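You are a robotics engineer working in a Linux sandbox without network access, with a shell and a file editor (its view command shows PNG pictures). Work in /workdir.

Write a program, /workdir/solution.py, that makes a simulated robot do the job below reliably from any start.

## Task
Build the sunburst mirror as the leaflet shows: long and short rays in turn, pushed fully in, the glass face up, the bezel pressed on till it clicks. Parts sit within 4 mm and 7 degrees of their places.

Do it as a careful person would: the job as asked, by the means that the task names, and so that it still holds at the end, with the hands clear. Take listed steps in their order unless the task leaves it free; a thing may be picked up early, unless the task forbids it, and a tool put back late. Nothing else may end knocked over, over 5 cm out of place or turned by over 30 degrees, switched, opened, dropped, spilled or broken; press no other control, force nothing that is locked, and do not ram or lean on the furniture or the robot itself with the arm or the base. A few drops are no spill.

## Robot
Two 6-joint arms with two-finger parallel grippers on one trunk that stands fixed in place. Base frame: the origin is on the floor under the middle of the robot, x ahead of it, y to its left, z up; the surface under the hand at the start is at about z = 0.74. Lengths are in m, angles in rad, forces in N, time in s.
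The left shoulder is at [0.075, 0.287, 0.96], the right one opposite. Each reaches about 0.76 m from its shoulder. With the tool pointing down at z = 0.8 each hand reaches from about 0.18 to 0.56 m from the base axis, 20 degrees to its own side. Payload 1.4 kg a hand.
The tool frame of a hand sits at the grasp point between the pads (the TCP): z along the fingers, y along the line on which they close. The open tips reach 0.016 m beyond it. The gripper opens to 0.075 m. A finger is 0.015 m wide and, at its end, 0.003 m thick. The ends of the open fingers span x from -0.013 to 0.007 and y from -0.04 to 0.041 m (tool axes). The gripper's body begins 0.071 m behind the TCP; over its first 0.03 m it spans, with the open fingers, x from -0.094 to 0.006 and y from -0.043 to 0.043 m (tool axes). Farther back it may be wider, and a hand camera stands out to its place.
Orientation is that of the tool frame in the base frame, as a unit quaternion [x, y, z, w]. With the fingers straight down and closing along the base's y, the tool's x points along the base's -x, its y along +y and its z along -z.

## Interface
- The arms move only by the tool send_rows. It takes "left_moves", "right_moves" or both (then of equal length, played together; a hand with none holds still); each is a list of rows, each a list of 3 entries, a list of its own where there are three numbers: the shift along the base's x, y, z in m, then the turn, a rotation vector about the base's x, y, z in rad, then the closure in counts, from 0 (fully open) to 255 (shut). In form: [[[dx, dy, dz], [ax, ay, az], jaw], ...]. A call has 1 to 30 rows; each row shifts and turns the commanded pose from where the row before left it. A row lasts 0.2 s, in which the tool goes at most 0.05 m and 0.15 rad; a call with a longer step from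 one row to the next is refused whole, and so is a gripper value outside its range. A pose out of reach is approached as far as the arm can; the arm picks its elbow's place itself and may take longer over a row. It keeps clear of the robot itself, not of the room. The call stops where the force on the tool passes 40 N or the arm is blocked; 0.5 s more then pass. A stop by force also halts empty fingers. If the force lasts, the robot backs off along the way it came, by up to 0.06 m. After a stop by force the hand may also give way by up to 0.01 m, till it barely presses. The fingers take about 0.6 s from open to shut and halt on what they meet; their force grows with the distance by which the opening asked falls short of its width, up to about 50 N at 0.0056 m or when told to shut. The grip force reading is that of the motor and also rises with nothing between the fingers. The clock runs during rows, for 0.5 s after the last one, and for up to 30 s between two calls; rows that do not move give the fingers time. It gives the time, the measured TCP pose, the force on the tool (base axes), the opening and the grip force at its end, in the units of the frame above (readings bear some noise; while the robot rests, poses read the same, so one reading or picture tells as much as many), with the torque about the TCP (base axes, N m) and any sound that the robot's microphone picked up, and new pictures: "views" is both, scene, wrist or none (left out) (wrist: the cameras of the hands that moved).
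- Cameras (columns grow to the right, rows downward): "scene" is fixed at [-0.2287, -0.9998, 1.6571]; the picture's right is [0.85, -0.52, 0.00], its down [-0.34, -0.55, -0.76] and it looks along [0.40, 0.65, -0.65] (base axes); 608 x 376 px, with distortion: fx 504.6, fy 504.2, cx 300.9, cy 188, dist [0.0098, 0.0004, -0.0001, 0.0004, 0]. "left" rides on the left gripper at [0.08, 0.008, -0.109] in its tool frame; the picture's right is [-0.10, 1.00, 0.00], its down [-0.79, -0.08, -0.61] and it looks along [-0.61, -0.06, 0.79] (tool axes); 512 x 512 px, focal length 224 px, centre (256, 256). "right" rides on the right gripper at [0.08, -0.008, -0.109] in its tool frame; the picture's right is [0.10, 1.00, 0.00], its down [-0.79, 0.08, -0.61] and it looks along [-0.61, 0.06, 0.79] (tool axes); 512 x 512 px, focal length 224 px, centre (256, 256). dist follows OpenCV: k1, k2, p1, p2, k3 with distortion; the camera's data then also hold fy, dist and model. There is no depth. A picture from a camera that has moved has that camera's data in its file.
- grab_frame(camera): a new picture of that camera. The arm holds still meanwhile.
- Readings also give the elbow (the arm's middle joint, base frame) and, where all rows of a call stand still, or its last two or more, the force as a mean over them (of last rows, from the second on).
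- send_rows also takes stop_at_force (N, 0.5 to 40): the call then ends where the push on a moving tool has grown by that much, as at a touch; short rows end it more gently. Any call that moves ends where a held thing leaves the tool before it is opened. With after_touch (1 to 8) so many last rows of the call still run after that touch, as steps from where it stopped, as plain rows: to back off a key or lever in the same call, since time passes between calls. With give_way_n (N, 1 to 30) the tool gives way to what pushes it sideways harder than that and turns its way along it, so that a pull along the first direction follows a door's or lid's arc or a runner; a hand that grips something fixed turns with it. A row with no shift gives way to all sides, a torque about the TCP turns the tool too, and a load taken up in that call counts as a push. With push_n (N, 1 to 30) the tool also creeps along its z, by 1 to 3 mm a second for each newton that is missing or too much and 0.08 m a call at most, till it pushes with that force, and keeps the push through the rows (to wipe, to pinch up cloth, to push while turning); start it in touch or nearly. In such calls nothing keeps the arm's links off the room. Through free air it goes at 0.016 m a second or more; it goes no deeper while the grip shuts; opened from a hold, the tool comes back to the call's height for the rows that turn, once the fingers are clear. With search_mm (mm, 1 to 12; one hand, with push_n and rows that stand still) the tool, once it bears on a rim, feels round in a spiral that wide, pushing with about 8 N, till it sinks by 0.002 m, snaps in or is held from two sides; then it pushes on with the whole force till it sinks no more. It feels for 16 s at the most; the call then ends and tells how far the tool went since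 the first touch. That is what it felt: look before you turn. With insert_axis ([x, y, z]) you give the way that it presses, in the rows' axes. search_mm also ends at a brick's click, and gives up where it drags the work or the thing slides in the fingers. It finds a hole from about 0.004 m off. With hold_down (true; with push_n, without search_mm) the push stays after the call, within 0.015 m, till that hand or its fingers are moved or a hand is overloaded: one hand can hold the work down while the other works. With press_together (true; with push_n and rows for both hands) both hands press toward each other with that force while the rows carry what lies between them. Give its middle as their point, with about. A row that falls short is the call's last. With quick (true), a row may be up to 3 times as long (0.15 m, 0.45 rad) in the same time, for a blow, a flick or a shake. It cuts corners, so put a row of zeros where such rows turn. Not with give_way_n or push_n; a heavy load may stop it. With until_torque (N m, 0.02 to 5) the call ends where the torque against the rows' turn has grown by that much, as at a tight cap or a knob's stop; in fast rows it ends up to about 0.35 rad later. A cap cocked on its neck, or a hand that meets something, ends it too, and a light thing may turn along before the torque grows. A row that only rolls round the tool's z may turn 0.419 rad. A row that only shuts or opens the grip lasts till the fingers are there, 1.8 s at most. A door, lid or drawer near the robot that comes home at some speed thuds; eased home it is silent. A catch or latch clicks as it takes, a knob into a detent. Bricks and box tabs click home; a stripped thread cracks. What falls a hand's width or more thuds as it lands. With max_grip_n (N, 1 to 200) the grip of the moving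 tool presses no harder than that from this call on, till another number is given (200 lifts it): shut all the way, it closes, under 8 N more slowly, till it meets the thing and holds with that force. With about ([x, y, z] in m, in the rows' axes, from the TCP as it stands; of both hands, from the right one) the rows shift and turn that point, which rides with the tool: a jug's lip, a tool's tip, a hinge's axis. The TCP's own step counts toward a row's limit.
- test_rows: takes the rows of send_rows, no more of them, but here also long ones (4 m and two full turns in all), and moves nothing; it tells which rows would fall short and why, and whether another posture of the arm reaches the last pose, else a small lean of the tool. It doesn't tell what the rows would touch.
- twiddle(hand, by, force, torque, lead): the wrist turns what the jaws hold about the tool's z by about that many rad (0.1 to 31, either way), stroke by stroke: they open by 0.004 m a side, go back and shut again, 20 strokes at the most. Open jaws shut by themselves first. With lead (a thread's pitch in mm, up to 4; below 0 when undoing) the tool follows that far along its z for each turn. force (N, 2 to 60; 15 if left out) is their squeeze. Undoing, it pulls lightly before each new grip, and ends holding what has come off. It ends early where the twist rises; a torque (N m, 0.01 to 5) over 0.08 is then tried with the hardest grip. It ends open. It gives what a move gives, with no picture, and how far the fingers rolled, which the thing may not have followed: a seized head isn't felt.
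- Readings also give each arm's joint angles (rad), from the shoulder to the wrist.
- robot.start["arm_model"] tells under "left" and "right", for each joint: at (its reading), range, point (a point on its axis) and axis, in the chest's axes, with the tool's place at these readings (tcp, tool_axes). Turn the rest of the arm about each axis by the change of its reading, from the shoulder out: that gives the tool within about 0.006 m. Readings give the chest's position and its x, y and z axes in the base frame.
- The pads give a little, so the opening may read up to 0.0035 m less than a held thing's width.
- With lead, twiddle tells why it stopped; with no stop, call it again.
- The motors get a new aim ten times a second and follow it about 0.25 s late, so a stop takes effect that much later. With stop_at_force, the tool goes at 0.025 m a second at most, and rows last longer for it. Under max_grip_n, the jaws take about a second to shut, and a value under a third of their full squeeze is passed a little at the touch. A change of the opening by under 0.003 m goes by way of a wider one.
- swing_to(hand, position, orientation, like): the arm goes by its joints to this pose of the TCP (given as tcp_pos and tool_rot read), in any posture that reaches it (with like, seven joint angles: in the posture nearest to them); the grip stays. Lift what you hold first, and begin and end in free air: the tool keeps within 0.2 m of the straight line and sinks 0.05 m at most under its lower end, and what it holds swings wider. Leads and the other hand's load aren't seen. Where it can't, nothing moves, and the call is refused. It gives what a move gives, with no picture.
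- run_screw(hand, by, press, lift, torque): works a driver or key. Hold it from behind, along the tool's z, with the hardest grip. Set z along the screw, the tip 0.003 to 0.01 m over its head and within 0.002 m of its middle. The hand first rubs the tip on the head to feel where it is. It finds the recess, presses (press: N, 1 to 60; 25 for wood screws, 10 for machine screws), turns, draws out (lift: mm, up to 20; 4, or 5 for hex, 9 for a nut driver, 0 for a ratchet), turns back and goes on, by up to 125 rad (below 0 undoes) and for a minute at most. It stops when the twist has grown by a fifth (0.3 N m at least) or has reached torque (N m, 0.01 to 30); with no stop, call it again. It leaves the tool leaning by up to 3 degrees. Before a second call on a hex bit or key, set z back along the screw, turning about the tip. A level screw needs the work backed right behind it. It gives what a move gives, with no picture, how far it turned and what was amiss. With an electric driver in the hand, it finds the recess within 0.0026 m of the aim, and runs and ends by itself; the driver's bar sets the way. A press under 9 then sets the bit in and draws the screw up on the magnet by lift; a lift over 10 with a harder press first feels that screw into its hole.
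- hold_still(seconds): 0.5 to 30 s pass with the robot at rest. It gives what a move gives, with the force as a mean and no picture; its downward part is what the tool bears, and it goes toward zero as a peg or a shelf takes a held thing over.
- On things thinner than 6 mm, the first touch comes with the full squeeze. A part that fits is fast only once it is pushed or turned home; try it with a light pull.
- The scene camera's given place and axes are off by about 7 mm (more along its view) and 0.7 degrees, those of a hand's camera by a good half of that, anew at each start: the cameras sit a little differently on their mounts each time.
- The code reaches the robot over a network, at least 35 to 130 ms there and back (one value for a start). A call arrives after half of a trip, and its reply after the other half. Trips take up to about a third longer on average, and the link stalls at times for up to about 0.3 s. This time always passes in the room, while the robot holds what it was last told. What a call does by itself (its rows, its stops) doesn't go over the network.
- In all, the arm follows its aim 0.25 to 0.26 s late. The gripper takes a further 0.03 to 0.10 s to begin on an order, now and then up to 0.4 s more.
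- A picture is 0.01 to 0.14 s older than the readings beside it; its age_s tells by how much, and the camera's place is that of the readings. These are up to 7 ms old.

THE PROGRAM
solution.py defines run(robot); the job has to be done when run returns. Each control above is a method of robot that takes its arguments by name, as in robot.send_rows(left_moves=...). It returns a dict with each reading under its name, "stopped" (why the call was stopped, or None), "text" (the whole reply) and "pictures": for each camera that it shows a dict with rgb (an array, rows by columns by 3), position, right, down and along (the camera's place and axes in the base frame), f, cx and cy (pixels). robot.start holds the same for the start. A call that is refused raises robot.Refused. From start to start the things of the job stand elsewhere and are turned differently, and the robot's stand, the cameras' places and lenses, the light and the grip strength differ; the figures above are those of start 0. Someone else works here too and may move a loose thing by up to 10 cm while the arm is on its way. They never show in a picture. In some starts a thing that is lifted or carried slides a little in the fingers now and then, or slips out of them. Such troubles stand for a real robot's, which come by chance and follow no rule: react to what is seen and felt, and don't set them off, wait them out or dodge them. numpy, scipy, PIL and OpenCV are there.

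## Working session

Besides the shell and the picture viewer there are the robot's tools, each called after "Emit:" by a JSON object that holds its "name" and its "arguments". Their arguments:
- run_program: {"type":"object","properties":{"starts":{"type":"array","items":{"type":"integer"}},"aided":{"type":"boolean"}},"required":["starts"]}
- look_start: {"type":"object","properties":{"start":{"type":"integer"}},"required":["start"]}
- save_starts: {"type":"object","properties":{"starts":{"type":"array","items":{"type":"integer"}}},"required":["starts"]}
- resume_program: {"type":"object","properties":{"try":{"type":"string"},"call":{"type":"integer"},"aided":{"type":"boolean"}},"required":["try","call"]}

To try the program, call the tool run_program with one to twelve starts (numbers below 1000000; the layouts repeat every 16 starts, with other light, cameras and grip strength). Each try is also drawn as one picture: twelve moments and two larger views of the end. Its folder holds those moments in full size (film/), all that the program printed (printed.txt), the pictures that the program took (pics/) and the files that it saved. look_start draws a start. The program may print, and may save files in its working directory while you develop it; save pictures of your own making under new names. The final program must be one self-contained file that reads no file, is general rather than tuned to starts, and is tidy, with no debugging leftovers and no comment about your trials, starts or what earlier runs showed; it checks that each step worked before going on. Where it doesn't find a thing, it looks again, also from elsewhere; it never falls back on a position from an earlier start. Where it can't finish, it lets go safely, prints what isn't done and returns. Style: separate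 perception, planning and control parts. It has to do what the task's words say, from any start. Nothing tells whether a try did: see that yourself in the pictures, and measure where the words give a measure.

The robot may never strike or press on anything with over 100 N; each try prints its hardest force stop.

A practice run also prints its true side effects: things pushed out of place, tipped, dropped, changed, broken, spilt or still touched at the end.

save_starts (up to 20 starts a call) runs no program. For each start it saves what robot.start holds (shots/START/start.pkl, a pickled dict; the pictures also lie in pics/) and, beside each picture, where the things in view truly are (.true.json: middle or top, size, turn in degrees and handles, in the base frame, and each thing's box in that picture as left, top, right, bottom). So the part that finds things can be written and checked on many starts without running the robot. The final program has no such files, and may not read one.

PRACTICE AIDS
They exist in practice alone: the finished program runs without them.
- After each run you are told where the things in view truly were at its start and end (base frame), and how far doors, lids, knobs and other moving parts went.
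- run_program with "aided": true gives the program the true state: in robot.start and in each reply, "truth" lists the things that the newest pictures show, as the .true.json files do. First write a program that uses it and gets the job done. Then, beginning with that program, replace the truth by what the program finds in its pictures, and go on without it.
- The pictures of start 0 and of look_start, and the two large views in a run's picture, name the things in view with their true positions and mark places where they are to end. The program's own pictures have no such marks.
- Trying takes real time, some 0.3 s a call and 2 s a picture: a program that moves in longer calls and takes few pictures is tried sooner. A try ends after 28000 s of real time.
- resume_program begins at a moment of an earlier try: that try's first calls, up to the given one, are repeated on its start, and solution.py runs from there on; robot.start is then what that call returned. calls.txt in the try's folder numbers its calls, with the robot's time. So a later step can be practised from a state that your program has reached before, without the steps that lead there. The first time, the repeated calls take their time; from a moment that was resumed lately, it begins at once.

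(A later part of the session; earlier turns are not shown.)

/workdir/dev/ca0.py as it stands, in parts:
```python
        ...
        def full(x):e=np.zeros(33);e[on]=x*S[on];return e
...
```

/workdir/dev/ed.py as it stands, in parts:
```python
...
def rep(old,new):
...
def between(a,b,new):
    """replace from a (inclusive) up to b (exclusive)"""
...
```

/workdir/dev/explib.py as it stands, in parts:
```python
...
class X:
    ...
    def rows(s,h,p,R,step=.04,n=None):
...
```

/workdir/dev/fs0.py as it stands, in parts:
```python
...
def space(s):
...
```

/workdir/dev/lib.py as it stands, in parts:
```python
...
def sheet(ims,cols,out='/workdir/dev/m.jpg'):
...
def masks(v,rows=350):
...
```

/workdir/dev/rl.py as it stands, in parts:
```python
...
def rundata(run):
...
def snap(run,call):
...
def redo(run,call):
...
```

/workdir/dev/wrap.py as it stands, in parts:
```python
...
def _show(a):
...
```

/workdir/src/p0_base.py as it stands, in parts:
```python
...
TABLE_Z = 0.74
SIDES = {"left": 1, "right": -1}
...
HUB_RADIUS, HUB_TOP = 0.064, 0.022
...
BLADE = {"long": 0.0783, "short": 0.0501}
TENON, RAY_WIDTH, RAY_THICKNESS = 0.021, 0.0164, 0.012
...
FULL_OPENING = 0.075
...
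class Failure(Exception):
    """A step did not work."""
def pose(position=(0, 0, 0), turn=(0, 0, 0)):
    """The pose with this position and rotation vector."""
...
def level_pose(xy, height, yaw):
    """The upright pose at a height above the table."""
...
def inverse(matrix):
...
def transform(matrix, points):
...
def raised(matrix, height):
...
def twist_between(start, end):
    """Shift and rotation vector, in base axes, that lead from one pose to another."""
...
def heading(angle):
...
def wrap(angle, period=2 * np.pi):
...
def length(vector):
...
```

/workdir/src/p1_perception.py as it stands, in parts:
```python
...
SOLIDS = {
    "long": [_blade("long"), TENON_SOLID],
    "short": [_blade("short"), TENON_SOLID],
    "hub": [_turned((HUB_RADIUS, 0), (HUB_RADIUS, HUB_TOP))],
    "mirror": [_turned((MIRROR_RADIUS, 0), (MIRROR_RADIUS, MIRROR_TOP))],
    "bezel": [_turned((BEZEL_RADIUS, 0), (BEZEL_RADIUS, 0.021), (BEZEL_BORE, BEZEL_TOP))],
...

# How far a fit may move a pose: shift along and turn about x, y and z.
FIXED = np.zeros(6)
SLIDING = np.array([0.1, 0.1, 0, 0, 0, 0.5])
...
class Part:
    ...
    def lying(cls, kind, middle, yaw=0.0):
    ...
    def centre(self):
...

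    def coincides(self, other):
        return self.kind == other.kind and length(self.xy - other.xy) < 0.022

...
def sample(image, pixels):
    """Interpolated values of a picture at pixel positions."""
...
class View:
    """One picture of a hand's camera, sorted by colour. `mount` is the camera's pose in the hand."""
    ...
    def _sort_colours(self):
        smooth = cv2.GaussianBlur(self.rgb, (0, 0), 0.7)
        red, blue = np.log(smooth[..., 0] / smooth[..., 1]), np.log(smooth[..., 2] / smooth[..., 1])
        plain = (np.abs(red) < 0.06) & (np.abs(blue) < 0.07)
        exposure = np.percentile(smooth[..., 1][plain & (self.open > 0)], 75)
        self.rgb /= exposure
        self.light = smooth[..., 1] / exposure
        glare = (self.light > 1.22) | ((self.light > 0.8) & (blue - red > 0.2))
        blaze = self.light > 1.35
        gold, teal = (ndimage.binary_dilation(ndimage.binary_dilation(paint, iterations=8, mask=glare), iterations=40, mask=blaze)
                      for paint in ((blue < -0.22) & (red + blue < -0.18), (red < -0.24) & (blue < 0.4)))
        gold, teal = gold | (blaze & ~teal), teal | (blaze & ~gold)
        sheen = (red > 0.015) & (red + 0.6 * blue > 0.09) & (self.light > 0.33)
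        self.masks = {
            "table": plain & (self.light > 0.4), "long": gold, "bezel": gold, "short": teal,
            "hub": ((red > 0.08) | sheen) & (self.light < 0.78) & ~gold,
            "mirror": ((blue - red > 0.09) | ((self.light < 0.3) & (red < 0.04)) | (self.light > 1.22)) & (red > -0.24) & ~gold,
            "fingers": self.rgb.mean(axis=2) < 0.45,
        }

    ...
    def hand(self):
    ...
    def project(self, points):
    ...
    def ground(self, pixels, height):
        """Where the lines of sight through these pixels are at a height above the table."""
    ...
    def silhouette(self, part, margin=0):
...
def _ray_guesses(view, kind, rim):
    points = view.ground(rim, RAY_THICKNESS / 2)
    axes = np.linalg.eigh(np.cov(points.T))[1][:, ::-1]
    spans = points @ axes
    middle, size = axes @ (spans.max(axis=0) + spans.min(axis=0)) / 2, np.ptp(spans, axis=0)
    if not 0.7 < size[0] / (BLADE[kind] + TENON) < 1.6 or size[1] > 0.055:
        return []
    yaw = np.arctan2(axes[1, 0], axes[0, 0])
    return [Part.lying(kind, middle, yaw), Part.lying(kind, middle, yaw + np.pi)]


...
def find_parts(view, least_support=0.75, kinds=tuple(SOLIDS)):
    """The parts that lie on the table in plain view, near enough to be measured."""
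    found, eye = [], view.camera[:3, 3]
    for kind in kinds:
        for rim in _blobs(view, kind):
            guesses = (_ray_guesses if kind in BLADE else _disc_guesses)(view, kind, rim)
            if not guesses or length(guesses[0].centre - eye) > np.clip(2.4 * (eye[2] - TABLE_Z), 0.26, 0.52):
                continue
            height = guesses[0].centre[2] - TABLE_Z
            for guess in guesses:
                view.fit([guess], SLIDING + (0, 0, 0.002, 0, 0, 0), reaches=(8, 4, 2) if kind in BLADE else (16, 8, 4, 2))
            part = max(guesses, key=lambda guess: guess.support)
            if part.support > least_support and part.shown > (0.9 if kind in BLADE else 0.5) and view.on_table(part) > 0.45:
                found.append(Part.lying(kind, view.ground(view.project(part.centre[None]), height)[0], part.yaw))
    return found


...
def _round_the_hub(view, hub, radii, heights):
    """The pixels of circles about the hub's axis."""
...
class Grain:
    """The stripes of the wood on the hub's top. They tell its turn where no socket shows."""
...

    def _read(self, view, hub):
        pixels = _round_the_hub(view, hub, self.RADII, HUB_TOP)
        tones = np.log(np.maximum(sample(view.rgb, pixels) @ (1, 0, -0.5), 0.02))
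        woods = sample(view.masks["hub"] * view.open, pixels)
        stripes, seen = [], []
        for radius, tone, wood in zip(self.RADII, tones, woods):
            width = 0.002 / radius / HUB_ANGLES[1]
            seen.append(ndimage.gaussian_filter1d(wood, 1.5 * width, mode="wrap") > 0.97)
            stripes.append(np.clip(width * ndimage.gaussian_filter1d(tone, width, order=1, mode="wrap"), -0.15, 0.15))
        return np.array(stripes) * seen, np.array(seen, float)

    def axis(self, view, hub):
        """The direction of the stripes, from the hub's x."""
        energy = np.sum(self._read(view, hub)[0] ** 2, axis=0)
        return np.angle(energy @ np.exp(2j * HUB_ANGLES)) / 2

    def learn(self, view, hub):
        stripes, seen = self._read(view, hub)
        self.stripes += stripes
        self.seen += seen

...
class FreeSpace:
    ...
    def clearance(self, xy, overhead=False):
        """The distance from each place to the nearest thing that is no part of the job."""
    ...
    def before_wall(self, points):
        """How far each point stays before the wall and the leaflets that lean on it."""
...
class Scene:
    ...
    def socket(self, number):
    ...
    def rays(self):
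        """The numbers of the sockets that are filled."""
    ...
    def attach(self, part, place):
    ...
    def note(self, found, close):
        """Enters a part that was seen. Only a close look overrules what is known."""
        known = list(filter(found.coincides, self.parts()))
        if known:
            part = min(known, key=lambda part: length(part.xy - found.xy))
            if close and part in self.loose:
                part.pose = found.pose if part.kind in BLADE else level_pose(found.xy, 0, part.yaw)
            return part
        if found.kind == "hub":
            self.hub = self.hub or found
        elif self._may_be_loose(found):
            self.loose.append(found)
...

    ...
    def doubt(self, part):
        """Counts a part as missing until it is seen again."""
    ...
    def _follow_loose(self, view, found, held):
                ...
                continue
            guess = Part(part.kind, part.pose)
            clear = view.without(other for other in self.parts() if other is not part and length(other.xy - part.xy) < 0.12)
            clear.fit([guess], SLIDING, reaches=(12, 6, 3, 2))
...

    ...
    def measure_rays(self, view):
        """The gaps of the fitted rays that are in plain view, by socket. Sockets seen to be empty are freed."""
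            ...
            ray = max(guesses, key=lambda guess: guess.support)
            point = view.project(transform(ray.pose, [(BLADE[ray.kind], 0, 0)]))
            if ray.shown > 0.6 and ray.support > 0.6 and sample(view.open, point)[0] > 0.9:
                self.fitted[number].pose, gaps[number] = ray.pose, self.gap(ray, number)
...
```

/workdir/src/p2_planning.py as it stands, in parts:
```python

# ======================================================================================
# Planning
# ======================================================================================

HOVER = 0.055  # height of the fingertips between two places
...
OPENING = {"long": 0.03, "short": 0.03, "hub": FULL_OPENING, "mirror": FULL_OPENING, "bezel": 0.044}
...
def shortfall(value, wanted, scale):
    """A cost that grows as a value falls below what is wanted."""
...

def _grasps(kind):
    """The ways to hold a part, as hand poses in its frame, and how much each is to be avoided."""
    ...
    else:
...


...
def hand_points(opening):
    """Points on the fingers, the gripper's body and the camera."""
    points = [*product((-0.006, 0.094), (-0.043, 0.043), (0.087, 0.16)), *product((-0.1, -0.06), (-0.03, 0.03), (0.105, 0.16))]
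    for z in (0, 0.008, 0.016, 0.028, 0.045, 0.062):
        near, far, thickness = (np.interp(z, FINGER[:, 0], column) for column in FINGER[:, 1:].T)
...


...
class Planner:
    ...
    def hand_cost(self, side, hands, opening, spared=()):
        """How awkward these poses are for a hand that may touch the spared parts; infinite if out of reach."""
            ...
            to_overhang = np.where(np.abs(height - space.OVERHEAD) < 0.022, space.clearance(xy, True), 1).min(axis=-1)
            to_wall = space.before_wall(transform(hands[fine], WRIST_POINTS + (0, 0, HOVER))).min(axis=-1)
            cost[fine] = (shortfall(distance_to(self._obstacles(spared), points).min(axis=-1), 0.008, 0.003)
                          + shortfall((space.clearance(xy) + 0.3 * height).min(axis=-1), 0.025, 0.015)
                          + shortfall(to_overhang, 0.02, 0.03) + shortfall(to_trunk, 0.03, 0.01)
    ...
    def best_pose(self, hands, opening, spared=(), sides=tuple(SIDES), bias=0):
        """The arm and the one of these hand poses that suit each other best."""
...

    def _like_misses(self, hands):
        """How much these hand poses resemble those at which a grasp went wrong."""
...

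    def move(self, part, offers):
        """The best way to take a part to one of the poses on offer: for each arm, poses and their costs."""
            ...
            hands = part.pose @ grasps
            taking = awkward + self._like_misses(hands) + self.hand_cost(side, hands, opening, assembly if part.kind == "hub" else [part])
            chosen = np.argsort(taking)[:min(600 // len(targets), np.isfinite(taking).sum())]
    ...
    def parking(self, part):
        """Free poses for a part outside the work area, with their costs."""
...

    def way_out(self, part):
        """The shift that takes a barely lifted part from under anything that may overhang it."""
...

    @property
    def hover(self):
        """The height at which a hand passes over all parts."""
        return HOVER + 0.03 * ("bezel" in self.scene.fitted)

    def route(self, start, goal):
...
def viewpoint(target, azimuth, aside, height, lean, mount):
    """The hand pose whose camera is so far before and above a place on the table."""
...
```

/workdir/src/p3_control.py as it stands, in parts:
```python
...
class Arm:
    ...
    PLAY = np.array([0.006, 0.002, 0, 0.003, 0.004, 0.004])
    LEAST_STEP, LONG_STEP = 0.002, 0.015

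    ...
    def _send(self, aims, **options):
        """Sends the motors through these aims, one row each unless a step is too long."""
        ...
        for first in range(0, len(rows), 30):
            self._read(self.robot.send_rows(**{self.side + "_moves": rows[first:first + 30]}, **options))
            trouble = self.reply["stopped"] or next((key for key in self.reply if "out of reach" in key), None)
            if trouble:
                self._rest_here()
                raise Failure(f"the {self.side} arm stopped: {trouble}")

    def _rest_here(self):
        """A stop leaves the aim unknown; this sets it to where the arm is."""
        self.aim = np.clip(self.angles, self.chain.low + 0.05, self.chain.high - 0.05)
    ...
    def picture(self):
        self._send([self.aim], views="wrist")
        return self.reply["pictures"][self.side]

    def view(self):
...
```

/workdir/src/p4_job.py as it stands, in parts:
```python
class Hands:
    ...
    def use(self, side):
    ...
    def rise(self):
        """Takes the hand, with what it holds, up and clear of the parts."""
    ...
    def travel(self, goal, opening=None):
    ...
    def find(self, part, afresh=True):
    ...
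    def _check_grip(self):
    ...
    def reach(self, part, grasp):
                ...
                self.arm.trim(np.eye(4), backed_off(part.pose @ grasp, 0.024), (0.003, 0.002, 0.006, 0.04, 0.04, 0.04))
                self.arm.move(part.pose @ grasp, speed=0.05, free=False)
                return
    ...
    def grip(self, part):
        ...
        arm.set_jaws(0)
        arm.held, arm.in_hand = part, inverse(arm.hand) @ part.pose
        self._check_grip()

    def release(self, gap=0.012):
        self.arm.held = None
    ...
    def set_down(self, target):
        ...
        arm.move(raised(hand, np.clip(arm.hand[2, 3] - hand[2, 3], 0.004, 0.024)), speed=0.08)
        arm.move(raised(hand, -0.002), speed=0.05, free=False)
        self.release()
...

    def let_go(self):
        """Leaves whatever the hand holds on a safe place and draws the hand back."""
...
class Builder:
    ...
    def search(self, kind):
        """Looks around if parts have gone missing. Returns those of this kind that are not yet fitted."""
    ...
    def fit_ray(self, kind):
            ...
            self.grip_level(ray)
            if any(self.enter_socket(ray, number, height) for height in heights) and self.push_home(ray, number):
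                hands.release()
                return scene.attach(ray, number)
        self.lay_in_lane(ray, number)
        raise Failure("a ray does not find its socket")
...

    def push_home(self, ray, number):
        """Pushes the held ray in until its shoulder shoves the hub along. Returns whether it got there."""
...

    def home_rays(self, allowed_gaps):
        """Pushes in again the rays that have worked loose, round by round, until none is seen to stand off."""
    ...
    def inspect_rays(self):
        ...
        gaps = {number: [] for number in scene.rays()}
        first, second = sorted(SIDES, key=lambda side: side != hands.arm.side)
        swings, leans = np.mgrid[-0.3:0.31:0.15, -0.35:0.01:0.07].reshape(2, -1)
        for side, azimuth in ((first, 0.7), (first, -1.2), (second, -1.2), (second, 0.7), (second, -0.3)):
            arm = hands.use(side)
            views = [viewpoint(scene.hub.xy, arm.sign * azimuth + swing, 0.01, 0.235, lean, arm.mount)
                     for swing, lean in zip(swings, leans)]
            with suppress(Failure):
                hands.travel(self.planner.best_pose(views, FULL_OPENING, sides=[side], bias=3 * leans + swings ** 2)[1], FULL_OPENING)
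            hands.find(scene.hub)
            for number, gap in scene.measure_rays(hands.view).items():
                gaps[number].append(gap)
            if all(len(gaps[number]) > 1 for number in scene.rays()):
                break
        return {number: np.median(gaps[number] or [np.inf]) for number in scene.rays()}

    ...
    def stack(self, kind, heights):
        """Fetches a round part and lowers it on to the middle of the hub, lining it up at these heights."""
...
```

View /workdir/dev/m.jpg

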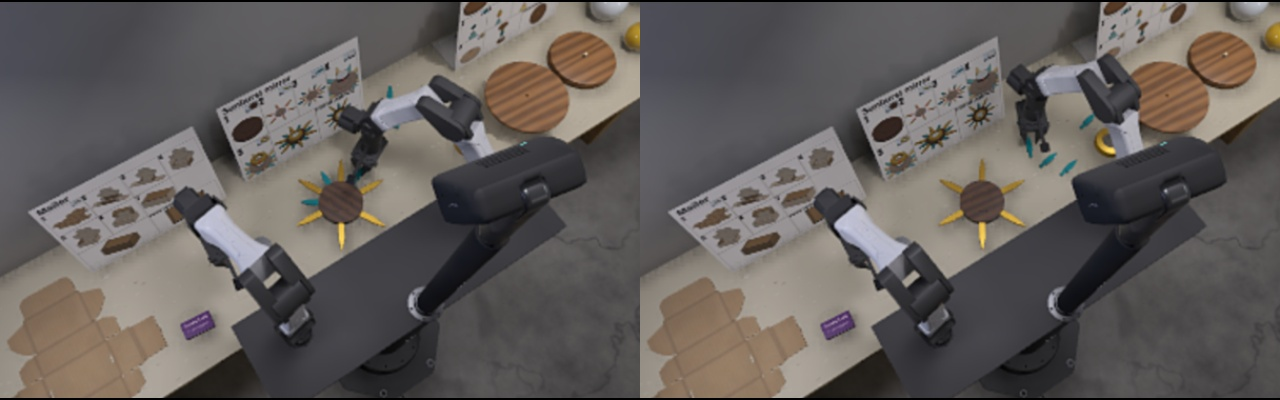

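```bash
cd /workdir/dev; cat > t2.py <<'E'
import re,glob,numpy as np
R=[]
for d in sorted(glob.glob('/workdir/runs/03[45]_*')):
    L=open(d+'/log.txt').read().split('\n');last=None;o=[]
    for i,l in enumerate(L):
        m=re.search(r'take (long|short)@\[(\S+) (\S+)\]/(\S+) (\w+) c\S+ \[.*?\]\[\s*(\S+)\s+(\S+)\s+(\S+)\]',l)
        if m: last=m
        if 'take ' in l and not m: last=None
        if 'carry_over' in l and last:
            h=re.search(r'heldz(\S+)/T(\S+)',L[i+1])
            if h: o.append((float(h[1])-float(h[2]),float(last[2]),float(last[3]),float(last[7]),float(last[8]),'hubmove' in L[i+1]))
    o=np.array(o);R.append(o);print(d[-7:],'mean %.1f sd %.1f'%(o[:,0].mean(),o[:,0].std()),'max',o[np.argmax(o[:,0])],'min',o[:,0].min().round(1))
R=np.concatenate(R);print(np.percentile(R[:,0],[0,1,5,50,95,99,100]))
E
python3 t2.py; ./sl 035 | cut -c1-200; cat > t3.py <<'E'
from rl import *
for run,n in (('035_start54',98),('035_start54',221),('035_start54',313),('035_start54',370),('035_start55',172)):
    B,T,seen,p=redo(run,n);v=B.hands.view
    part=min(B.scene.loose,key=lambda q:length(q.xy-B.hands.arm.hand[:2,3]));s=v.silhouette(part);s2=v.silhouette(part,14)&~v.silhouette(part,6)
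    print(run,n,np.percentile(v.light[s],[10,50,90]),np.percentile(v.light[s2],[10,50,90]),np.percentile(v.light[v.masks['table']&(v.open>0)],[50,90,97,99]),np.percentile(p['rgb'][s],80,axis=0))
E
python3 t3.py; grep -A8 study_hub ../runs/035_start54/log.txt | cut -c1-150
```

```text
start32 mean -0.8 sd 1.6 max [   1.8  352.  -198.     0.     0.     0. ] min -4.3
start35 mean -1.2 sd 1.5 max [  2.2 276.  107.    0.    0.    0. ] min -4.6
start37 mean -0.9 sd 1.7 max [   1.9  301.  -177.     0.     0.     0. ] min -3.2
start41 mean -0.6 sd 2.2 max [  4.2 219.   93.  -10.  -24.    0. ] min -4.0
start44 mean -1.1 sd 2.2 max [   3.9  391.  -199.     0.     0.     0. ] min -5.3
start47 mean -0.8 sd 1.1 max [   1.1  392.  -198.     0.     0.     0. ] min -3.2
start48 mean -0.9 sd 1.7 max [   2.7  347.  -135.     0.     0.     0. ] min -4.0
start49 mean 0.1 sd 1.6 max [  3.6 310.  322.    0.    0.    0. ] min -2.0
start52 mean -0.9 sd 1.2 max [  2.4 451.    1.    0.  -12.    0. ] min -2.4
start53 mean -0.7 sd 1.7 max [   2.  519. -137.    0.    0.    1.] min -3.5
start54 mean -0.8 sd 1.8 max [  2.8 404.   25.    0.    0.    1. ] min -4.3
start55 mean -0.4 sd 1.4 max [  1.4 292.  -73.    0.   12.    1. ] min -2.8
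start56 mean -0.2 sd 2.1 max [  6.8 508.  -20.    0.  -24.    0. ] min -2.6
start57 mean -0.9 sd 1.5 max [  1.9 273.    6.    0.    0.    1. ] min -3.9
start58 mean -0.6 sd 1.8 max [  3.4 389.  -61.    0.    0.    0. ] min -3.5
start59 mean -0.4 sd 1.7 max [  3.2 430.   73.    0.    0.    1. ] min -4.6
start61 mean 0.0 sd 1.1 max [  2.2 511.  154.    0.  -12.    1. ] min -1.6
start62 mean -0.7 sd 2.5 max [  3.6 322.   34.    0.    0.    0. ] min -6.7
[-6.7 -4.6 -3.3 -0.7  2.2  3.6  6.8]
start48
start49 222:0.92[0.3 4.2 0.0]z57.5/57,t1
start52 220:0.90[2.2 -1.3 -0.1]z50.6/53,t7 322:0.86[5.3 -3.8 0.2]z53.8/55,t5 484:0.85[-1.3 3.8 -0.0]z51.2/52,t6
start53
start54 128:0.90[-0.5 -0.7 -0.4]z57.5/55,t7 425:0.24[-4.4 0.2 -0.1]z50.1/52,t11 503:0.85[6.3 2.0 0.1]z53.7/58,t10 647:0.90[0.3 -1.0 -0.0]z51.5/53,t6
start55 184:0.97[-0.9 -5.5 0.1]z53.0/55,t1
start56 38:0.97[-0.8 1.4 -0.2]z52.8/53,t6 62:0.51[-6.3 0.1 0.1]z58.8/52,t1 163:0.77[-8.9 3.9 -0.0]z53.5/53,t1
start57 72:0.86[-8.2 3.0 0.0]z59.4/61,t15 251:0.94[-5.3 -2.5 0.2]z52.1/56,t5 454:0.92[-0.0 -4.1 -0.3]z49.6/50,t1 663:0.81[0.0 0.0 0.0]z36.4/41,t2 667:0.82[0.0 0.0 0.0]z37.8/43,t2 670:0.82[0.0 0.0 0.0]
start58 52:0.68[-0.1 -6.7 -0.3]z50.6/50,t15 530:0.93[-1.0 -1.4 -0.1]z51.5/55,t8
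start59 426:0.96[0.5 1.1 -0.1]z48.4/53,t1 472:0.78[-1.1 -0.2 -0.5]z51.3/52,t15
start61 247:0.45[-2.0 -1.9 -0.2]z49.0/48,t1
start62 523:0.88[-0.7 -0.0 -0.3]z48.3/55,t5
035_start54 98 [0.89 1.27 1.3 ] [0.86 0.96 1.01] [0.85 1.06 1.1  1.12] [255. 255. 255.]
035_start54 221 [0.97 1.2  1.2 ] [0.75 0.91 1.  ] [0.92 1.03 1.05 1.19] [255. 255. 255.]
035_start54 313 [0.86 1.22 1.23] [0.67 0.88 0.98] [0.93 1.02 1.04 1.05] [255. 255. 251.]
035_start54 370 [0.86 1.25 1.25] [0.7 0.9 1. ] [0.92 1.03 1.05 1.25] [253. 255. 254.]
035_start55 172 [0.41 1.03 1.04] [0.51 1.03 1.04] [0.96 1.02 1.03 1.04] [158. 156. 144.]
  26    62 study_hub
  26    62  search hub
  26    62  rest
  29    72  look r z86.1 off(-4.4 -0.4 -0.4) w75.0 n4 hubmove[0.0 0.2]/0.0 err[-4 0]/-1.0
  31    75  look r z88.8 off(-4.9 -0.5 -0.2) w75.0 n3 hubmove[0.1 0.0]/0.0 err[-3 0]/-30.5
  31    75 fit_rays
  31    75  fit_ray long
  31    75   search long
  31    75   park bezel@[432 -217]/0
```

```bash
cd /workdir/dev; cat > t4.py <<'E'
from rl import *
ims=[]
def axis2(view,hub):
    g=np.stack(np.mgrid[-.06:.06:.001,-.06:.06:.001],-1)
    px=view.project(transform(hub.pose,np.dstack([g,np.full(g.shape[:2],HUB_TOP)])))
    tone=np.log(np.maximum(sample(view.rgb,px)@(1,0,-.5),.02))
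    r=length(g);wood=ndimage.binary_erosion((sample(view.masks['hub']*view.open,px)>.9)&(r<.06),iterations=3)&((r<.024)|(r>.04))
    gr=ndimage.gaussian_filter(tone,1.5,order=(1,0))+1j*ndimage.gaussian_filter(tone,1.5,order=(0,1))
    ims.append(np.clip(sample(view.rgb,px)[...,::-1]*400,0,255).astype(np.uint8))
    return np.angle(-np.sum((gr**2/np.abs(gr))[wood]))/2
for d in sorted(glob.glob('/workdir/runs/03[45]_*')):
    run=d.split('/')[-1];on=False;o=''
    for l in open(d+'/log.txt'):
        if 'study_hub' in l: on=True
        elif 'fit_rays' in l: break
        elif on and 'look ' in l and 'hubmove' in l:
            B,T,seen,p=redo(run,int(l.split()[0]));sc=B.scene;th=[t for t in T if t['name']=='mirror hub'][0]
            o+=' %5.1f/%5.1f'%tuple(np.degrees(wrap(sc.hub.yaw+f(B.hands.view,sc.hub)-np.radians(th['yaw']),np.pi)) for f in(sc.grain.axis,axis2))
    print(run,o)
sheet(ims,12)
E
python3 t4.py
```

```text
034_start32  -10.6/ -4.3   8.9/ -3.7
034_start35   -1.7/ -4.3  -7.2/ -4.5
034_start37   -5.9/ -4.3  -4.7/ -4.0  -2.5/ -3.7  -5.0/ -3.4
034_start41   -4.6/ -3.6  -4.5/ -3.7
034_start44   -7.6/ -5.3  -6.2/ -3.7
034_start47   -5.4/ -4.5  -4.7/ -4.1
035_start48   -9.2/ -5.3  -4.1/ -4.6
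035_start49   -5.8/ -2.9  -2.9/ -2.4
035_start52   -0.1/ -2.3  -4.5/ -4.1
035_start53   -4.3/ -4.3  -5.6/ -5.3
035_start54  -26.8/ -8.7  -4.5/ -7.2
035_start55   -6.3/ -3.3  -5.6/ -3.7
035_start56   -3.8/ -4.0  -2.1/ -2.5
035_start57   -1.5/ -2.8  -5.2/ -4.7
035_start58    1.3/ -1.2  -3.0/ -2.7
035_start59   -8.3/ -4.0  -4.7/ -4.3
035_start61   -5.6/ -4.4  -6.1/ -4.5
035_start62   -6.9/ -4.1  -6.0/ -3.5
```

View /workdir/dev/m.jpg

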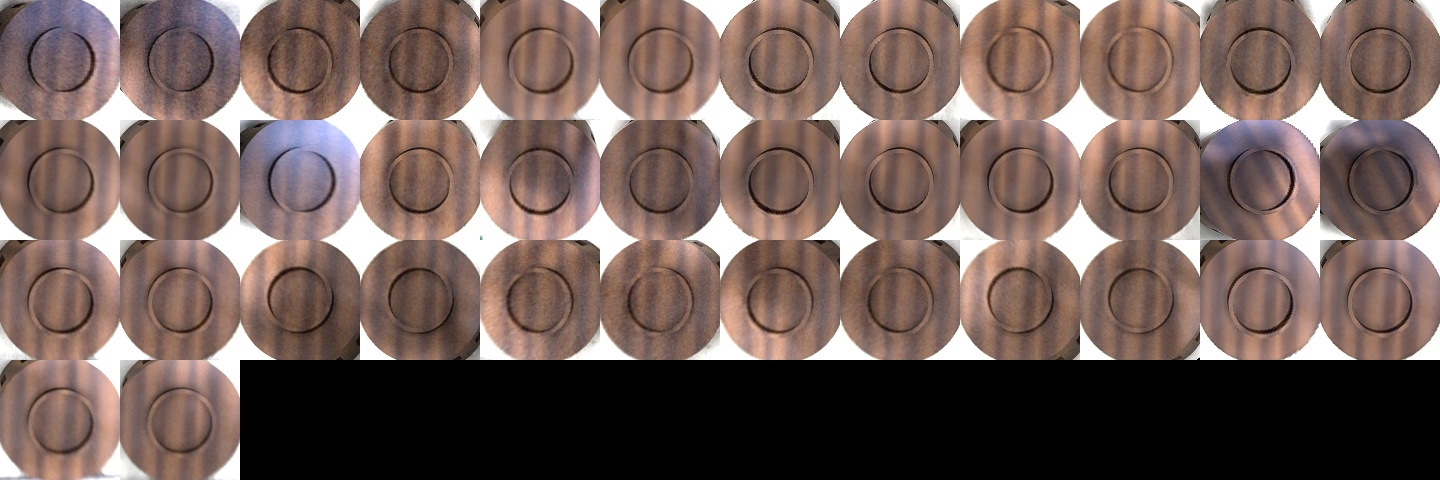

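```bash
cd /workdir/dev; cp -r ../src /workdir/dev/src_035; cat ed.py; cat > e1.py <<'E'
from ed import *
# grain axis
between('    def axis(self, view, hub):','    def learn(self, view, hub):','''    @staticmethod
    def axis(view, hub):
        """The direction of the stripes, from the hub's x."""
        grid = np.stack(np.mgrid[-0.06:0.06:0.001, -0.06:0.06:0.001], axis=-1)
        pixels = view.project(transform(hub.pose, np.dstack([grid, np.full(grid.shape[:2], HUB_TOP)])))
        wood = ndimage.binary_erosion((sample(view.masks["hub"] * view.open, pixels) > 0.9) & (length(grid) < 0.06), iterations=3)
        along, across = (ndimage.gaussian_filter(Grain._tones(view, pixels), 1.5, order) for order in ((1, 0), (0, 1)))
        slopes = (along + 1j * across)[wood & (np.abs(length(grid) - 0.032) > 0.008)]
        return np.angle(-np.sum(slopes ** 2 / (np.abs(slopes) + 1e-9))) / 2

''')
rep('''    def _read(self, view, hub):
        pixels = _round_the_hub(view, hub, self.RADII, HUB_TOP)
        tones = np.log(np.maximum(sample(view.rgb, pixels) @ (1, 0, -0.5), 0.02))
''','''    @staticmethod
    def _tones(view, pixels):
        return np.log(np.maximum(sample(view.rgb, pixels) @ (1, 0, -0.5), 0.02))

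    def _read(self, view, hub):
        pixels = _round_the_hub(view, hub, self.RADII, HUB_TOP)
        tones = self._tones(view, pixels)
''')
# glare
rep('''        exposure = np.percentile(smooth[..., 1][plain & (self.open > 0)], 75)
''','''        exposure, brightest = np.percentile(smooth[..., 1][plain & (self.open > 0)], (75, 96))
''')
rep('''        glare = (self.light > 1.22) | ((self.light > 0.8) & (blue - red > 0.2))
        blaze = self.light > 1.35
''','''        glare = (self.light > min(1.05 * brightest / exposure, 1.22)) | ((self.light > 0.8) & (blue - red > 0.2))
        blaze = self.light > min(1.1 * brightest / exposure, 1.35)
''')
# out of reach
rep('''            trouble = self.reply["stopped"] or next((key for key in self.reply if "out of reach" in key), None)
            if trouble:
                self._rest_here()
                raise Failure(f"the {self.side} arm stopped: {trouble}")
''','''            stopped = self.reply["stopped"]
            if stopped or any("out of reach" in key for key in self.reply):
                arrived = first + 30 >= len(rows) and np.abs(self.aim - self.angles).max() < self.GREATEST_LEAD
                self._rest_here()
                if stopped or not arrived:
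                    raise Failure(f"the {self.side} arm stopped: {stopped or 'out of reach'}")
''')
rep('LEAST_STEP, LONG_STEP = 0.002, 0.015','LEAST_STEP, LONG_STEP, GREATEST_LEAD = 0.002, 0.015, 0.06')
E
python3 e1.py; sed -n 1,30p de0.py
```

```text
import glob
def rep(old,new):
    hits=[(f,open(f).read()) for f in sorted(glob.glob('/workdir/src/p*.py'))]
    hits=[(f,s) for f,s in hits if old in s]
    assert len(hits)==1 and hits[0][1].count(old)==1,(len(hits),old[:80])
    open(hits[0][0],'w').write(hits[0][1].replace(old,new))
def between(a,b,new):
    """replace from a (inclusive) up to b (exclusive)"""
    hits=[(f,open(f).read()) for f in sorted(glob.glob('/workdir/src/p*.py'))]
    hits=[(f,s) for f,s in hits if a in s]
    assert len(hits)==1 and hits[0][1].count(a)==1,(len(hits),a)
    f,s=hits[0];i=s.index(a);j=s.index(b,i+len(a)) if b else len(s)
    open(f,'w').write(s[:i]+new+s[j:])
from lib import *
cams=pickle.load(open('dev/truecams.pkl','rb'))
t0=time.time();ims=[];out={};LE=[]
for s in range(16):
    st,log,T=load(s);TP=true_parts(T);cnt=np.zeros(len(TP),int);bad=[];out[s]=[]
    for h in SIDES:
        ch=Chain(st,h);pics=[r['pictures'][h] for hh,r in log if hh==h];tint=table_tint(pics);m0=inverse(ch.hand)@campose(st['pictures'][h]);mount=find_mount(pics,m0,tint)
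        for (hh,r),(_,Tc,n,e) in zip([('left',st),('right',st)]+log,cams[s]):
            if hh!=h:continue
            q=np.array(r[h+'_joint angles'])[Chain.JOINTS]
            v=View(r['pictures'][h],ch.forward(q),mount,tint,.075)
            v.fit(find_parts(v,.4),SLIDING,levelling(.02,.06),(8,6,4,2));P=find_parts(v);v.fit(P,SLIDING,levelling(.01,.03))
            if Tc is None or n<3:continue
            vt=View(r['pictures'][h],Tc@inverse(mount),mount,tint,.075);vt.fit([p for p in true_parts(T) if length(p.centre-Tc[:3,3])<.5],SLIDING/60,np.r_[[.01]*3,[.05]*3]);Tc=vt.camera
            out[s].append((h,q,mount,v.camera,[(p.kind,p.pose) for p in P],Tc))
            D=Tc@inverse(v.camera);tw=twist_between(v.hand,vt.hand);LE.append((len(P),tw[2]*1e3,*np.degrees(tw[3:5])))
            for p in P:
                d=[length(transform(D,p.centre)-t.centre)+(t.kind!=p.kind) for t in TP];i=np.argmin(d)
                if d[i]>.02:bad.append(('fp',p.kind,p.xy.round(2),round(p.support,2)));ims.append(draw(v,[p],1))
                else:
                    cnt[i]+=1
                    if p.kind in BLADE and abs(wrap(p.yaw-TP[i].yaw))>1:bad.append(('flip',p.kind,round(length(p.centre-Tc[:3,3]),2)))
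    print(s,len(TP),cnt,[(t.kind,t.xy) for t,c in zip(TP,cnt) if c==0],bad)
LE=np.array(LE)
for a,b in((0,1),(1,2),(2,3),(3,5),(5,20)):
    k=(LE[:,0]>=a)&(LE[:,0]<b)
    if k.any():print(a,k.sum(),np.median(LE[k,1:],0),np.percentile(abs(LE[k,1:]),[50,90,100],axis=0).T.ravel())
print(time.time()-t0);pickle.dump(out,open('dev/dets.pkl','wb'))
if ims:sheet(ims[:12],4)
```

```bash
cd /workdir/dev; cat > e2.py <<'E'
from ed import *
rep('''            self._read(self.robot.send_rows(**{self.side + "_moves": rows[first:first + 30]}, **options))
            stopped = self.reply["stopped"]
            if stopped or any("out of reach" in key for key in self.reply):
                arrived = first + 30 >= len(rows) and np.abs(self.aim - self.angles).max() < self.GREATEST_LEAD
                self._rest_here()
                if stopped or not arrived:
                    raise Failure(f"the {self.side} arm stopped: {stopped or 'out of reach'}")
''','''            reply = self.robot.send_rows(**{self.side + "_moves": rows[first:first + 30]}, **options)
            self._read(reply)
            if reply["stopped"] or any("out of reach" in key for key in reply):
                arrived = first + 30 >= len(rows) and np.abs(self.aim - self.angles).max() < self.GREATEST_LEAD
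                self._rest_here()
                if reply["stopped"] or not arrived:
                    raise Failure(f"the {self.side} arm stopped: {reply['stopped'] or 'out of reach'}")
        return reply
''')
rep('''        self._send([self.aim], views="wrist")
        return self.reply["pictures"][self.side]
''','''        return self._send([self.aim], views="wrist")["pictures"][self.side]
''')
# rays on edge
rep('''
# How far a fit may move a pose''','''ON_EDGE = {kind: [transform(pose((0, 0, (RAY_WIDTH - RAY_THICKNESS) / 2), (np.pi / 2, 0, 0)), solid) for solid in SOLIDS[kind]]
           for kind in BLADE}

# How far a fit may move a pose''')
rep('''    return [Part.lying(kind, middle, yaw), Part.lying(kind, middle, yaw + np.pi)]
''','''    return [Part(kind, Part.lying(kind, middle, yaw + turn).pose, shapes[kind])
            for turn in (0, np.pi) for shapes in (SOLIDS, ON_EDGE)]
''')
rep('''            part = max(guesses, key=lambda guess: guess.support)
            if part.support > least_support''','''            part = max(guesses, key=lambda guess: guess.support + 0.2 * (guess.solids is SOLIDS[kind]))
            if part.support > least_support''')
rep('''                found.append(Part.lying(kind, view.ground(view.project(part.centre[None]), height)[0], part.yaw))
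''','''                part.pose = Part.lying(kind, view.ground(view.project(part.centre[None]), height)[0], part.yaw).pose
                found.append(part)
''')
rep('''                part.pose = found.pose if part.kind in BLADE else level_pose(found.xy, 0, part.yaw)
''','''                part.pose = found.pose if part.kind in BLADE else level_pose(found.xy, 0, part.yaw)
                part.solids = found.solids
''')
rep('guess = Part(part.kind, part.pose)\n','guess = copy(part)\n')
rep('''        arm.held, arm.in_hand = part, inverse(arm.hand) @ part.pose
        self._check_grip()
''','''        arm.held, arm.in_hand = part, inverse(arm.hand) @ part.pose
        part.solids = SOLIDS[part.kind]
        self._check_grip()
''')
between('    def let_go(self):','''

# ======================================================================================
# The job''','''    def lay_aside(self, rolls):
        """Sets the held part down on a free place, rolled about its x as far as the arm can, by one of these angles."""
        arm, part = self.arm, self.arm.held
        targets, costs = self.planner.parking(part)
        hands = np.concatenate([targets @ pose((0, 0, 0.01 * abs(roll)), (roll, 0, 0)) for roll in rolls]) @ inverse(arm.in_hand)
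        costs = np.concatenate([costs - 30 * abs(roll) for roll in rolls])
        hand = self.planner.best_pose(hands, OPENING[part.kind], [part], [arm.side], costs)[1]
        self.travel(raised(hand, HOVER))
        self.set_down(hand @ arm.in_hand)

    def let_go(self):
        """Leaves whatever the hand holds on a safe place and draws the hand back.
        A ray that is held on edge is tipped over as it is set down."""
        arm, part = self.arm, self.arm.held
        if part in self.scene.loose and arm.width > 0.006:
            in_socket = part.kind in BLADE and length(part.pose[:2, 3] - self.scene.hub.xy) < HUB_RADIUS + TENON + 0.004
            if part.kind in BLADE and arm.width < RAY_THICKNESS + 0.001 and not in_socket:
                self.lay_aside((0.85, -0.85, 0))
            elif part.pose[2, 3] > TABLE_Z + 0.018:
                self.lay_aside((0,))
            else:
                self.set_down(Part.lying(part.kind, part.xy + 0.028 * in_socket * heading(part.yaw), part.yaw).pose)
        elif part or arm.opening == 0:
            self.scene.doubt(part)
            self.release()
        self.rise()
''')
# leaflet margin, gentler landings
rep('''    points = [*product((-0.006, 0.094), (-0.043, 0.043), (0.087, 0.16)), *product((-0.1, -0.06), (-0.03, 0.03), (0.105, 0.16))]
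''','''    points = [*product((-0.006, 0.044, 0.094), (-0.043, 0, 0.043), (0.087, 0.16)),
              *product((-0.1, -0.06), (-0.03, 0.03), (0.105, 0.16))]
''')
rep('''            to_wall = space.before_wall(''','''            to_clutter = (space.clearance(xy) + 0.3 * np.maximum(height - 0.06, 0)).min(axis=-1)
            to_wall = space.before_wall(''')
rep('shortfall((space.clearance(xy) + 0.3 * height).min(axis=-1), 0.025, 0.015)','shortfall(to_clutter, 0.025, 0.015)')
rep('self.arm.move(part.pose @ grasp, speed=0.05, free=False)','self.arm.move(part.pose @ grasp, speed=0.035, free=False)')
rep('arm.move(raised(hand, -0.002), speed=0.05, free=False)','arm.move(raised(hand, -0.002), speed=0.025, free=False)')
# inspection
rep('''    def way_out(self, part):''','''    def overlook(self, side, mount, points, earlier):
        """The hand pose, unlike the earlier ones, from which a camera above the hub sees most of these points."""
        hands = np.array([viewpoint(self.scene.hub.xy, azimuth, aside, 0.23, lean, mount) for azimuth in np.arange(-2.6, 2.7, 0.2)
                          for aside, lean in product((-0.03, 0.01, 0.05), (0, -0.12, -0.24, -0.36))])
        local = transform(inverse(hands @ mount), points)
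        across, down = np.abs(local[..., 0] / local[..., 2]), local[..., 1] / local[..., 2]
        past_fingers = down < np.interp(across, (0.35, 0.6), (-0.2, 0.3))
        shown = np.sum(past_fingers & (across < 1.05) & (down > -1.05), axis=1)
        return self.best_pose(hands, FULL_OPENING, sides=[side], bias=4 * resemblance(hands, earlier) - 0.5 * shown)[1]

    def way_out(self, part):''')
between('    def _like_misses(self, hands):','    def move(self, part, offers):','')
rep('self._like_misses(hands)','resemblance(hands, self.misses)')
rep('''def _grasps(kind):''','''def resemblance(hands, others):
    """How much each of these hand poses is like the others."""
    scale = np.repeat((0.04, 0.35), 3)
    return sum(np.exp(-np.sum((twist_between(other, hands) / scale) ** 2, axis=-1)) for other in others)


def _grasps(kind):''')
between('''        first, second = sorted(SIDES, key=lambda side: side != hands.arm.side)
        swings''','''        return {number: np.median''','''        first, second = sorted(SIDES, key=lambda side: side != hands.arm.side)
        stations = []
        for side in (first, first, second, second, second, first):
            points = [scene.fitted[number].point for number in scene.rays() if len(gaps[number]) < 2]
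            if not points:
                break
            stations.append(self.planner.overlook(side, hands.use(side).mount, points, stations))
            hands.travel(stations[-1], FULL_OPENING)
            hands.find(scene.hub)
            for number, gap in scene.measure_rays(hands.view).items():
                gaps[number].append(gap)
''')
rep('''    def coincides(self, other):''','''    @property
    def point(self):
        return transform(self.pose, (BLADE[self.kind], 0, 0))

    def coincides(self, other):''')
rep('''            point = view.project(transform(ray.pose, [(BLADE[ray.kind], 0, 0)]))
            if ray.shown > 0.6 and ray.support > 0.6 and sample(view.open, point)[0] > 0.9:''','''            if ray.shown > 0.6 and ray.support > 0.6 and sample(view.open, view.project(ray.point[None]))[0] > 0.9:''')
between('    def push_home(self, ray, number):','    def home_rays(','''    def push_in(self, number, height=0.0):
        """Pushes the held ray in until its shoulder shoves the hub along."""
        arm = self.hands.arm
        arm.move(self.scene.socket(number) @ pose((-0.005, 0, height)) @ inverse(arm.in_hand), speed=0.025, free=False)

    def push_home(self, ray, number):
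        """Pushes until the held ray is seen to be home. Returns whether it got there."""
        for height in (0, -0.0008, 0.0008):
            self.push_in(number, height)
            self.hands.find(self.scene.hub, afresh=False)
            if not self.HOME < self.scene.gap(ray, number) < 0.012:
                break
        return self.scene.gap(ray, number) < self.NEARLY_HOME

''')
rep('''        self.push_home(ray, number)
        hands.release()
        self.scene.attach(ray, number)
''','''        self.push_in(number)
        hands.release()
        self.scene.attach(ray, number)
''')
E
python3 e2.py; cat > t1.py <<'E'
from rl import *
for run,call in (('035_start48',539),('035_start58',552),('035_start57',553)):
    L,_=rundata(run); call=min(L,key=lambda k:abs(k-call))
    B,T,args,p=snap(run,call); sc,pl=B.scene,B.planner
    print(run,'front',sc.space.front,'back',sc.space.back,'hub',sc.hub.xy)
    cnt=np.zeros(12,int);st=[]
    for side in ('right','right','left','left','left','right'):
        arm=B.hands.arms[side];pts=[sc.fitted[n].point for n in range(12) if cnt[n]<2]
        if not pts:break
        t=time.time();h=pl.overlook(side,arm.mount,pts,st);st.append(h)
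        v=View(p,h,arm.mount,arm.tint,.075);cnt+=sample(v.open,v.project(np.array([sc.fitted[n].point for n in range(12)])))>.9
        print(side,_show(h),cnt,pl.hand_cost(side,h[None],.075),'%.1fs'%(time.time()-t))
E
python3 t1.py; python3 rl.py 035_start54 4 0.8 0,0,512,350 98 98m 221 221m 313 370 035_start59:502 514 034_start32:148 148m 034_start41:336 336m; cd ..; python3 dev/de0.py
```

```text
035_start48 front 0.215 back 0.6 hub [0.37 0.01]
right [373 -13 825][126   0  21] [1 1 1 1 1 1 1 1 0 1 0 0] [0.07] 0.1s
right [373 17 830][-46   0  14] [2 2 1 2 2 1 2 2 1 2 1 1] [0.1] 0.1s
left [368 -0 832][34  0 14] [3 3 2 3 2 2 3 3 1 3 2 2] [0.07] 0.1s
left [365 16 832][-115    0   14] [3 4 3 3 3 3 4 4 2 4 3 2] [0.06] 0.1s
035_start58 front 0.275 back 0.655 hub [0.41 0.  ]
right [423 -16 824][-57   0  21] [1 1 0 1 1 0 1 1 1 1 1 1] [0.1] 0.1s
right [392 12 824][138   0  21] [2 2 1 2 2 1 2 2 1 2 2 1] [0.1] 0.1s
left [360 -37 822][-138    0   21] [3 3 2 3 3 2 2 2 2 3 3 1] [0.09] 0.1s
left [402 -17 822][46  0 21] [4 4 3 4 4 2 2 3 2 4 4 2] [0.08] 0.1s
035_start57 front 0.12 back 0.515 hub [0.32 0.01]
right [324 -18 824][126   0  21] [1 1 1 1 1 1 1 0 0 1 0 0] [0.06] 0.1s
right [305 27 824][-34   0  21] [2 2 1 1 1 2 1 1 1 2 1 1] [0.08] 0.1s
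left [312 12 831][-103    0   14] [2 3 2 1 2 3 2 2 2 3 2 2] [0.03] 0.1s
left [371 9 837][11  0  7] [2 4 3 2 2 4 3 3 3 4 2 2] [0.04] 0.1s
0 15 [5 4 4 4 4 6 4 2 5 4 3 4 3 3 2] [] []
1 15 [8 3 5 5 4 2 6 3 2 6 4 1 5 6 2] [] []
2 15 [6 3 5 6 5 5 8 2 3 3 4 5 4 2 1] [] [('flip', 'short', np.float64(0.48))]
3 15 [8 4 3 4 4 5 5 5 2 2 3 6 7 5 7] [] []
4 15 [7 5 5 2 2 3 3 6 7 2 8 1 0 3 4] [('short', array([ 0.32, -0.39]))] []
5 15 [5 2 4 3 5 4 1 4 5 4 3 7 1 3 3] [] []
6 15 [8 3 5 3 5 4 3 3 5 3 6 3 2 4 6] [] []
7 15 [7 5 6 7 3 4 2 1 6 5 3 3 3 2 3] [] []
8 15 [7 4 5 3 5 5 5 4 3 2 1 5 3 3 1] [] []
9 15 [7 6 3 4 6 2 2 1 5 5 4 3 4 4 2] [] []
10 15 [5 4 2 3 6 3 5 3 7 3 2 2 4 3 4] [] []
11 15 [7 4 5 3 7 3 4 5 5 4 0 2 4 2 3] [('short', array([ 0.24, -0.46]))] []
12 15 [6 4 6 4 1 3 7 2 1 3 4 3 5 0 3] [('mirror', array([0.56, 0.53]))] []
13 15 [6 2 8 1 7 2 5 3 4 5 3 8 6 4 1] [] [('flip', 'short', np.float64(0.48)), ('flip', 'short', np.float64(0.49))]
14 15 [6 4 3 3 4 2 5 5 2 3 4 4 2 3 7] [] [('flip', 'long', np.float64(0.4))]
15 15 [5 4 5 5 6 1 5 1 8 7 8 4 3 2 4] [] []
1 1 [-8.54 -4.34  0.3 ] [8.54 8.54 8.54 4.34 4.34 4.34 0.3  0.3  0.3 ]
2 3 [-5.77 -2.02 -1.24] [5.77 6.13 6.21 2.02 2.34 2.42 1.24 1.34 1.36]
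3 43 [-1.11 -0.16 -0.12] [1.8  4.24 9.74 0.27 1.06 1.61 0.42 1.45 2.97]
5 119 [-1.88 -0.07 -0.08] [ 1.88  4.76 11.78  0.19  0.56  1.32  0.31  0.75  2.31]
64.30157256126404
```

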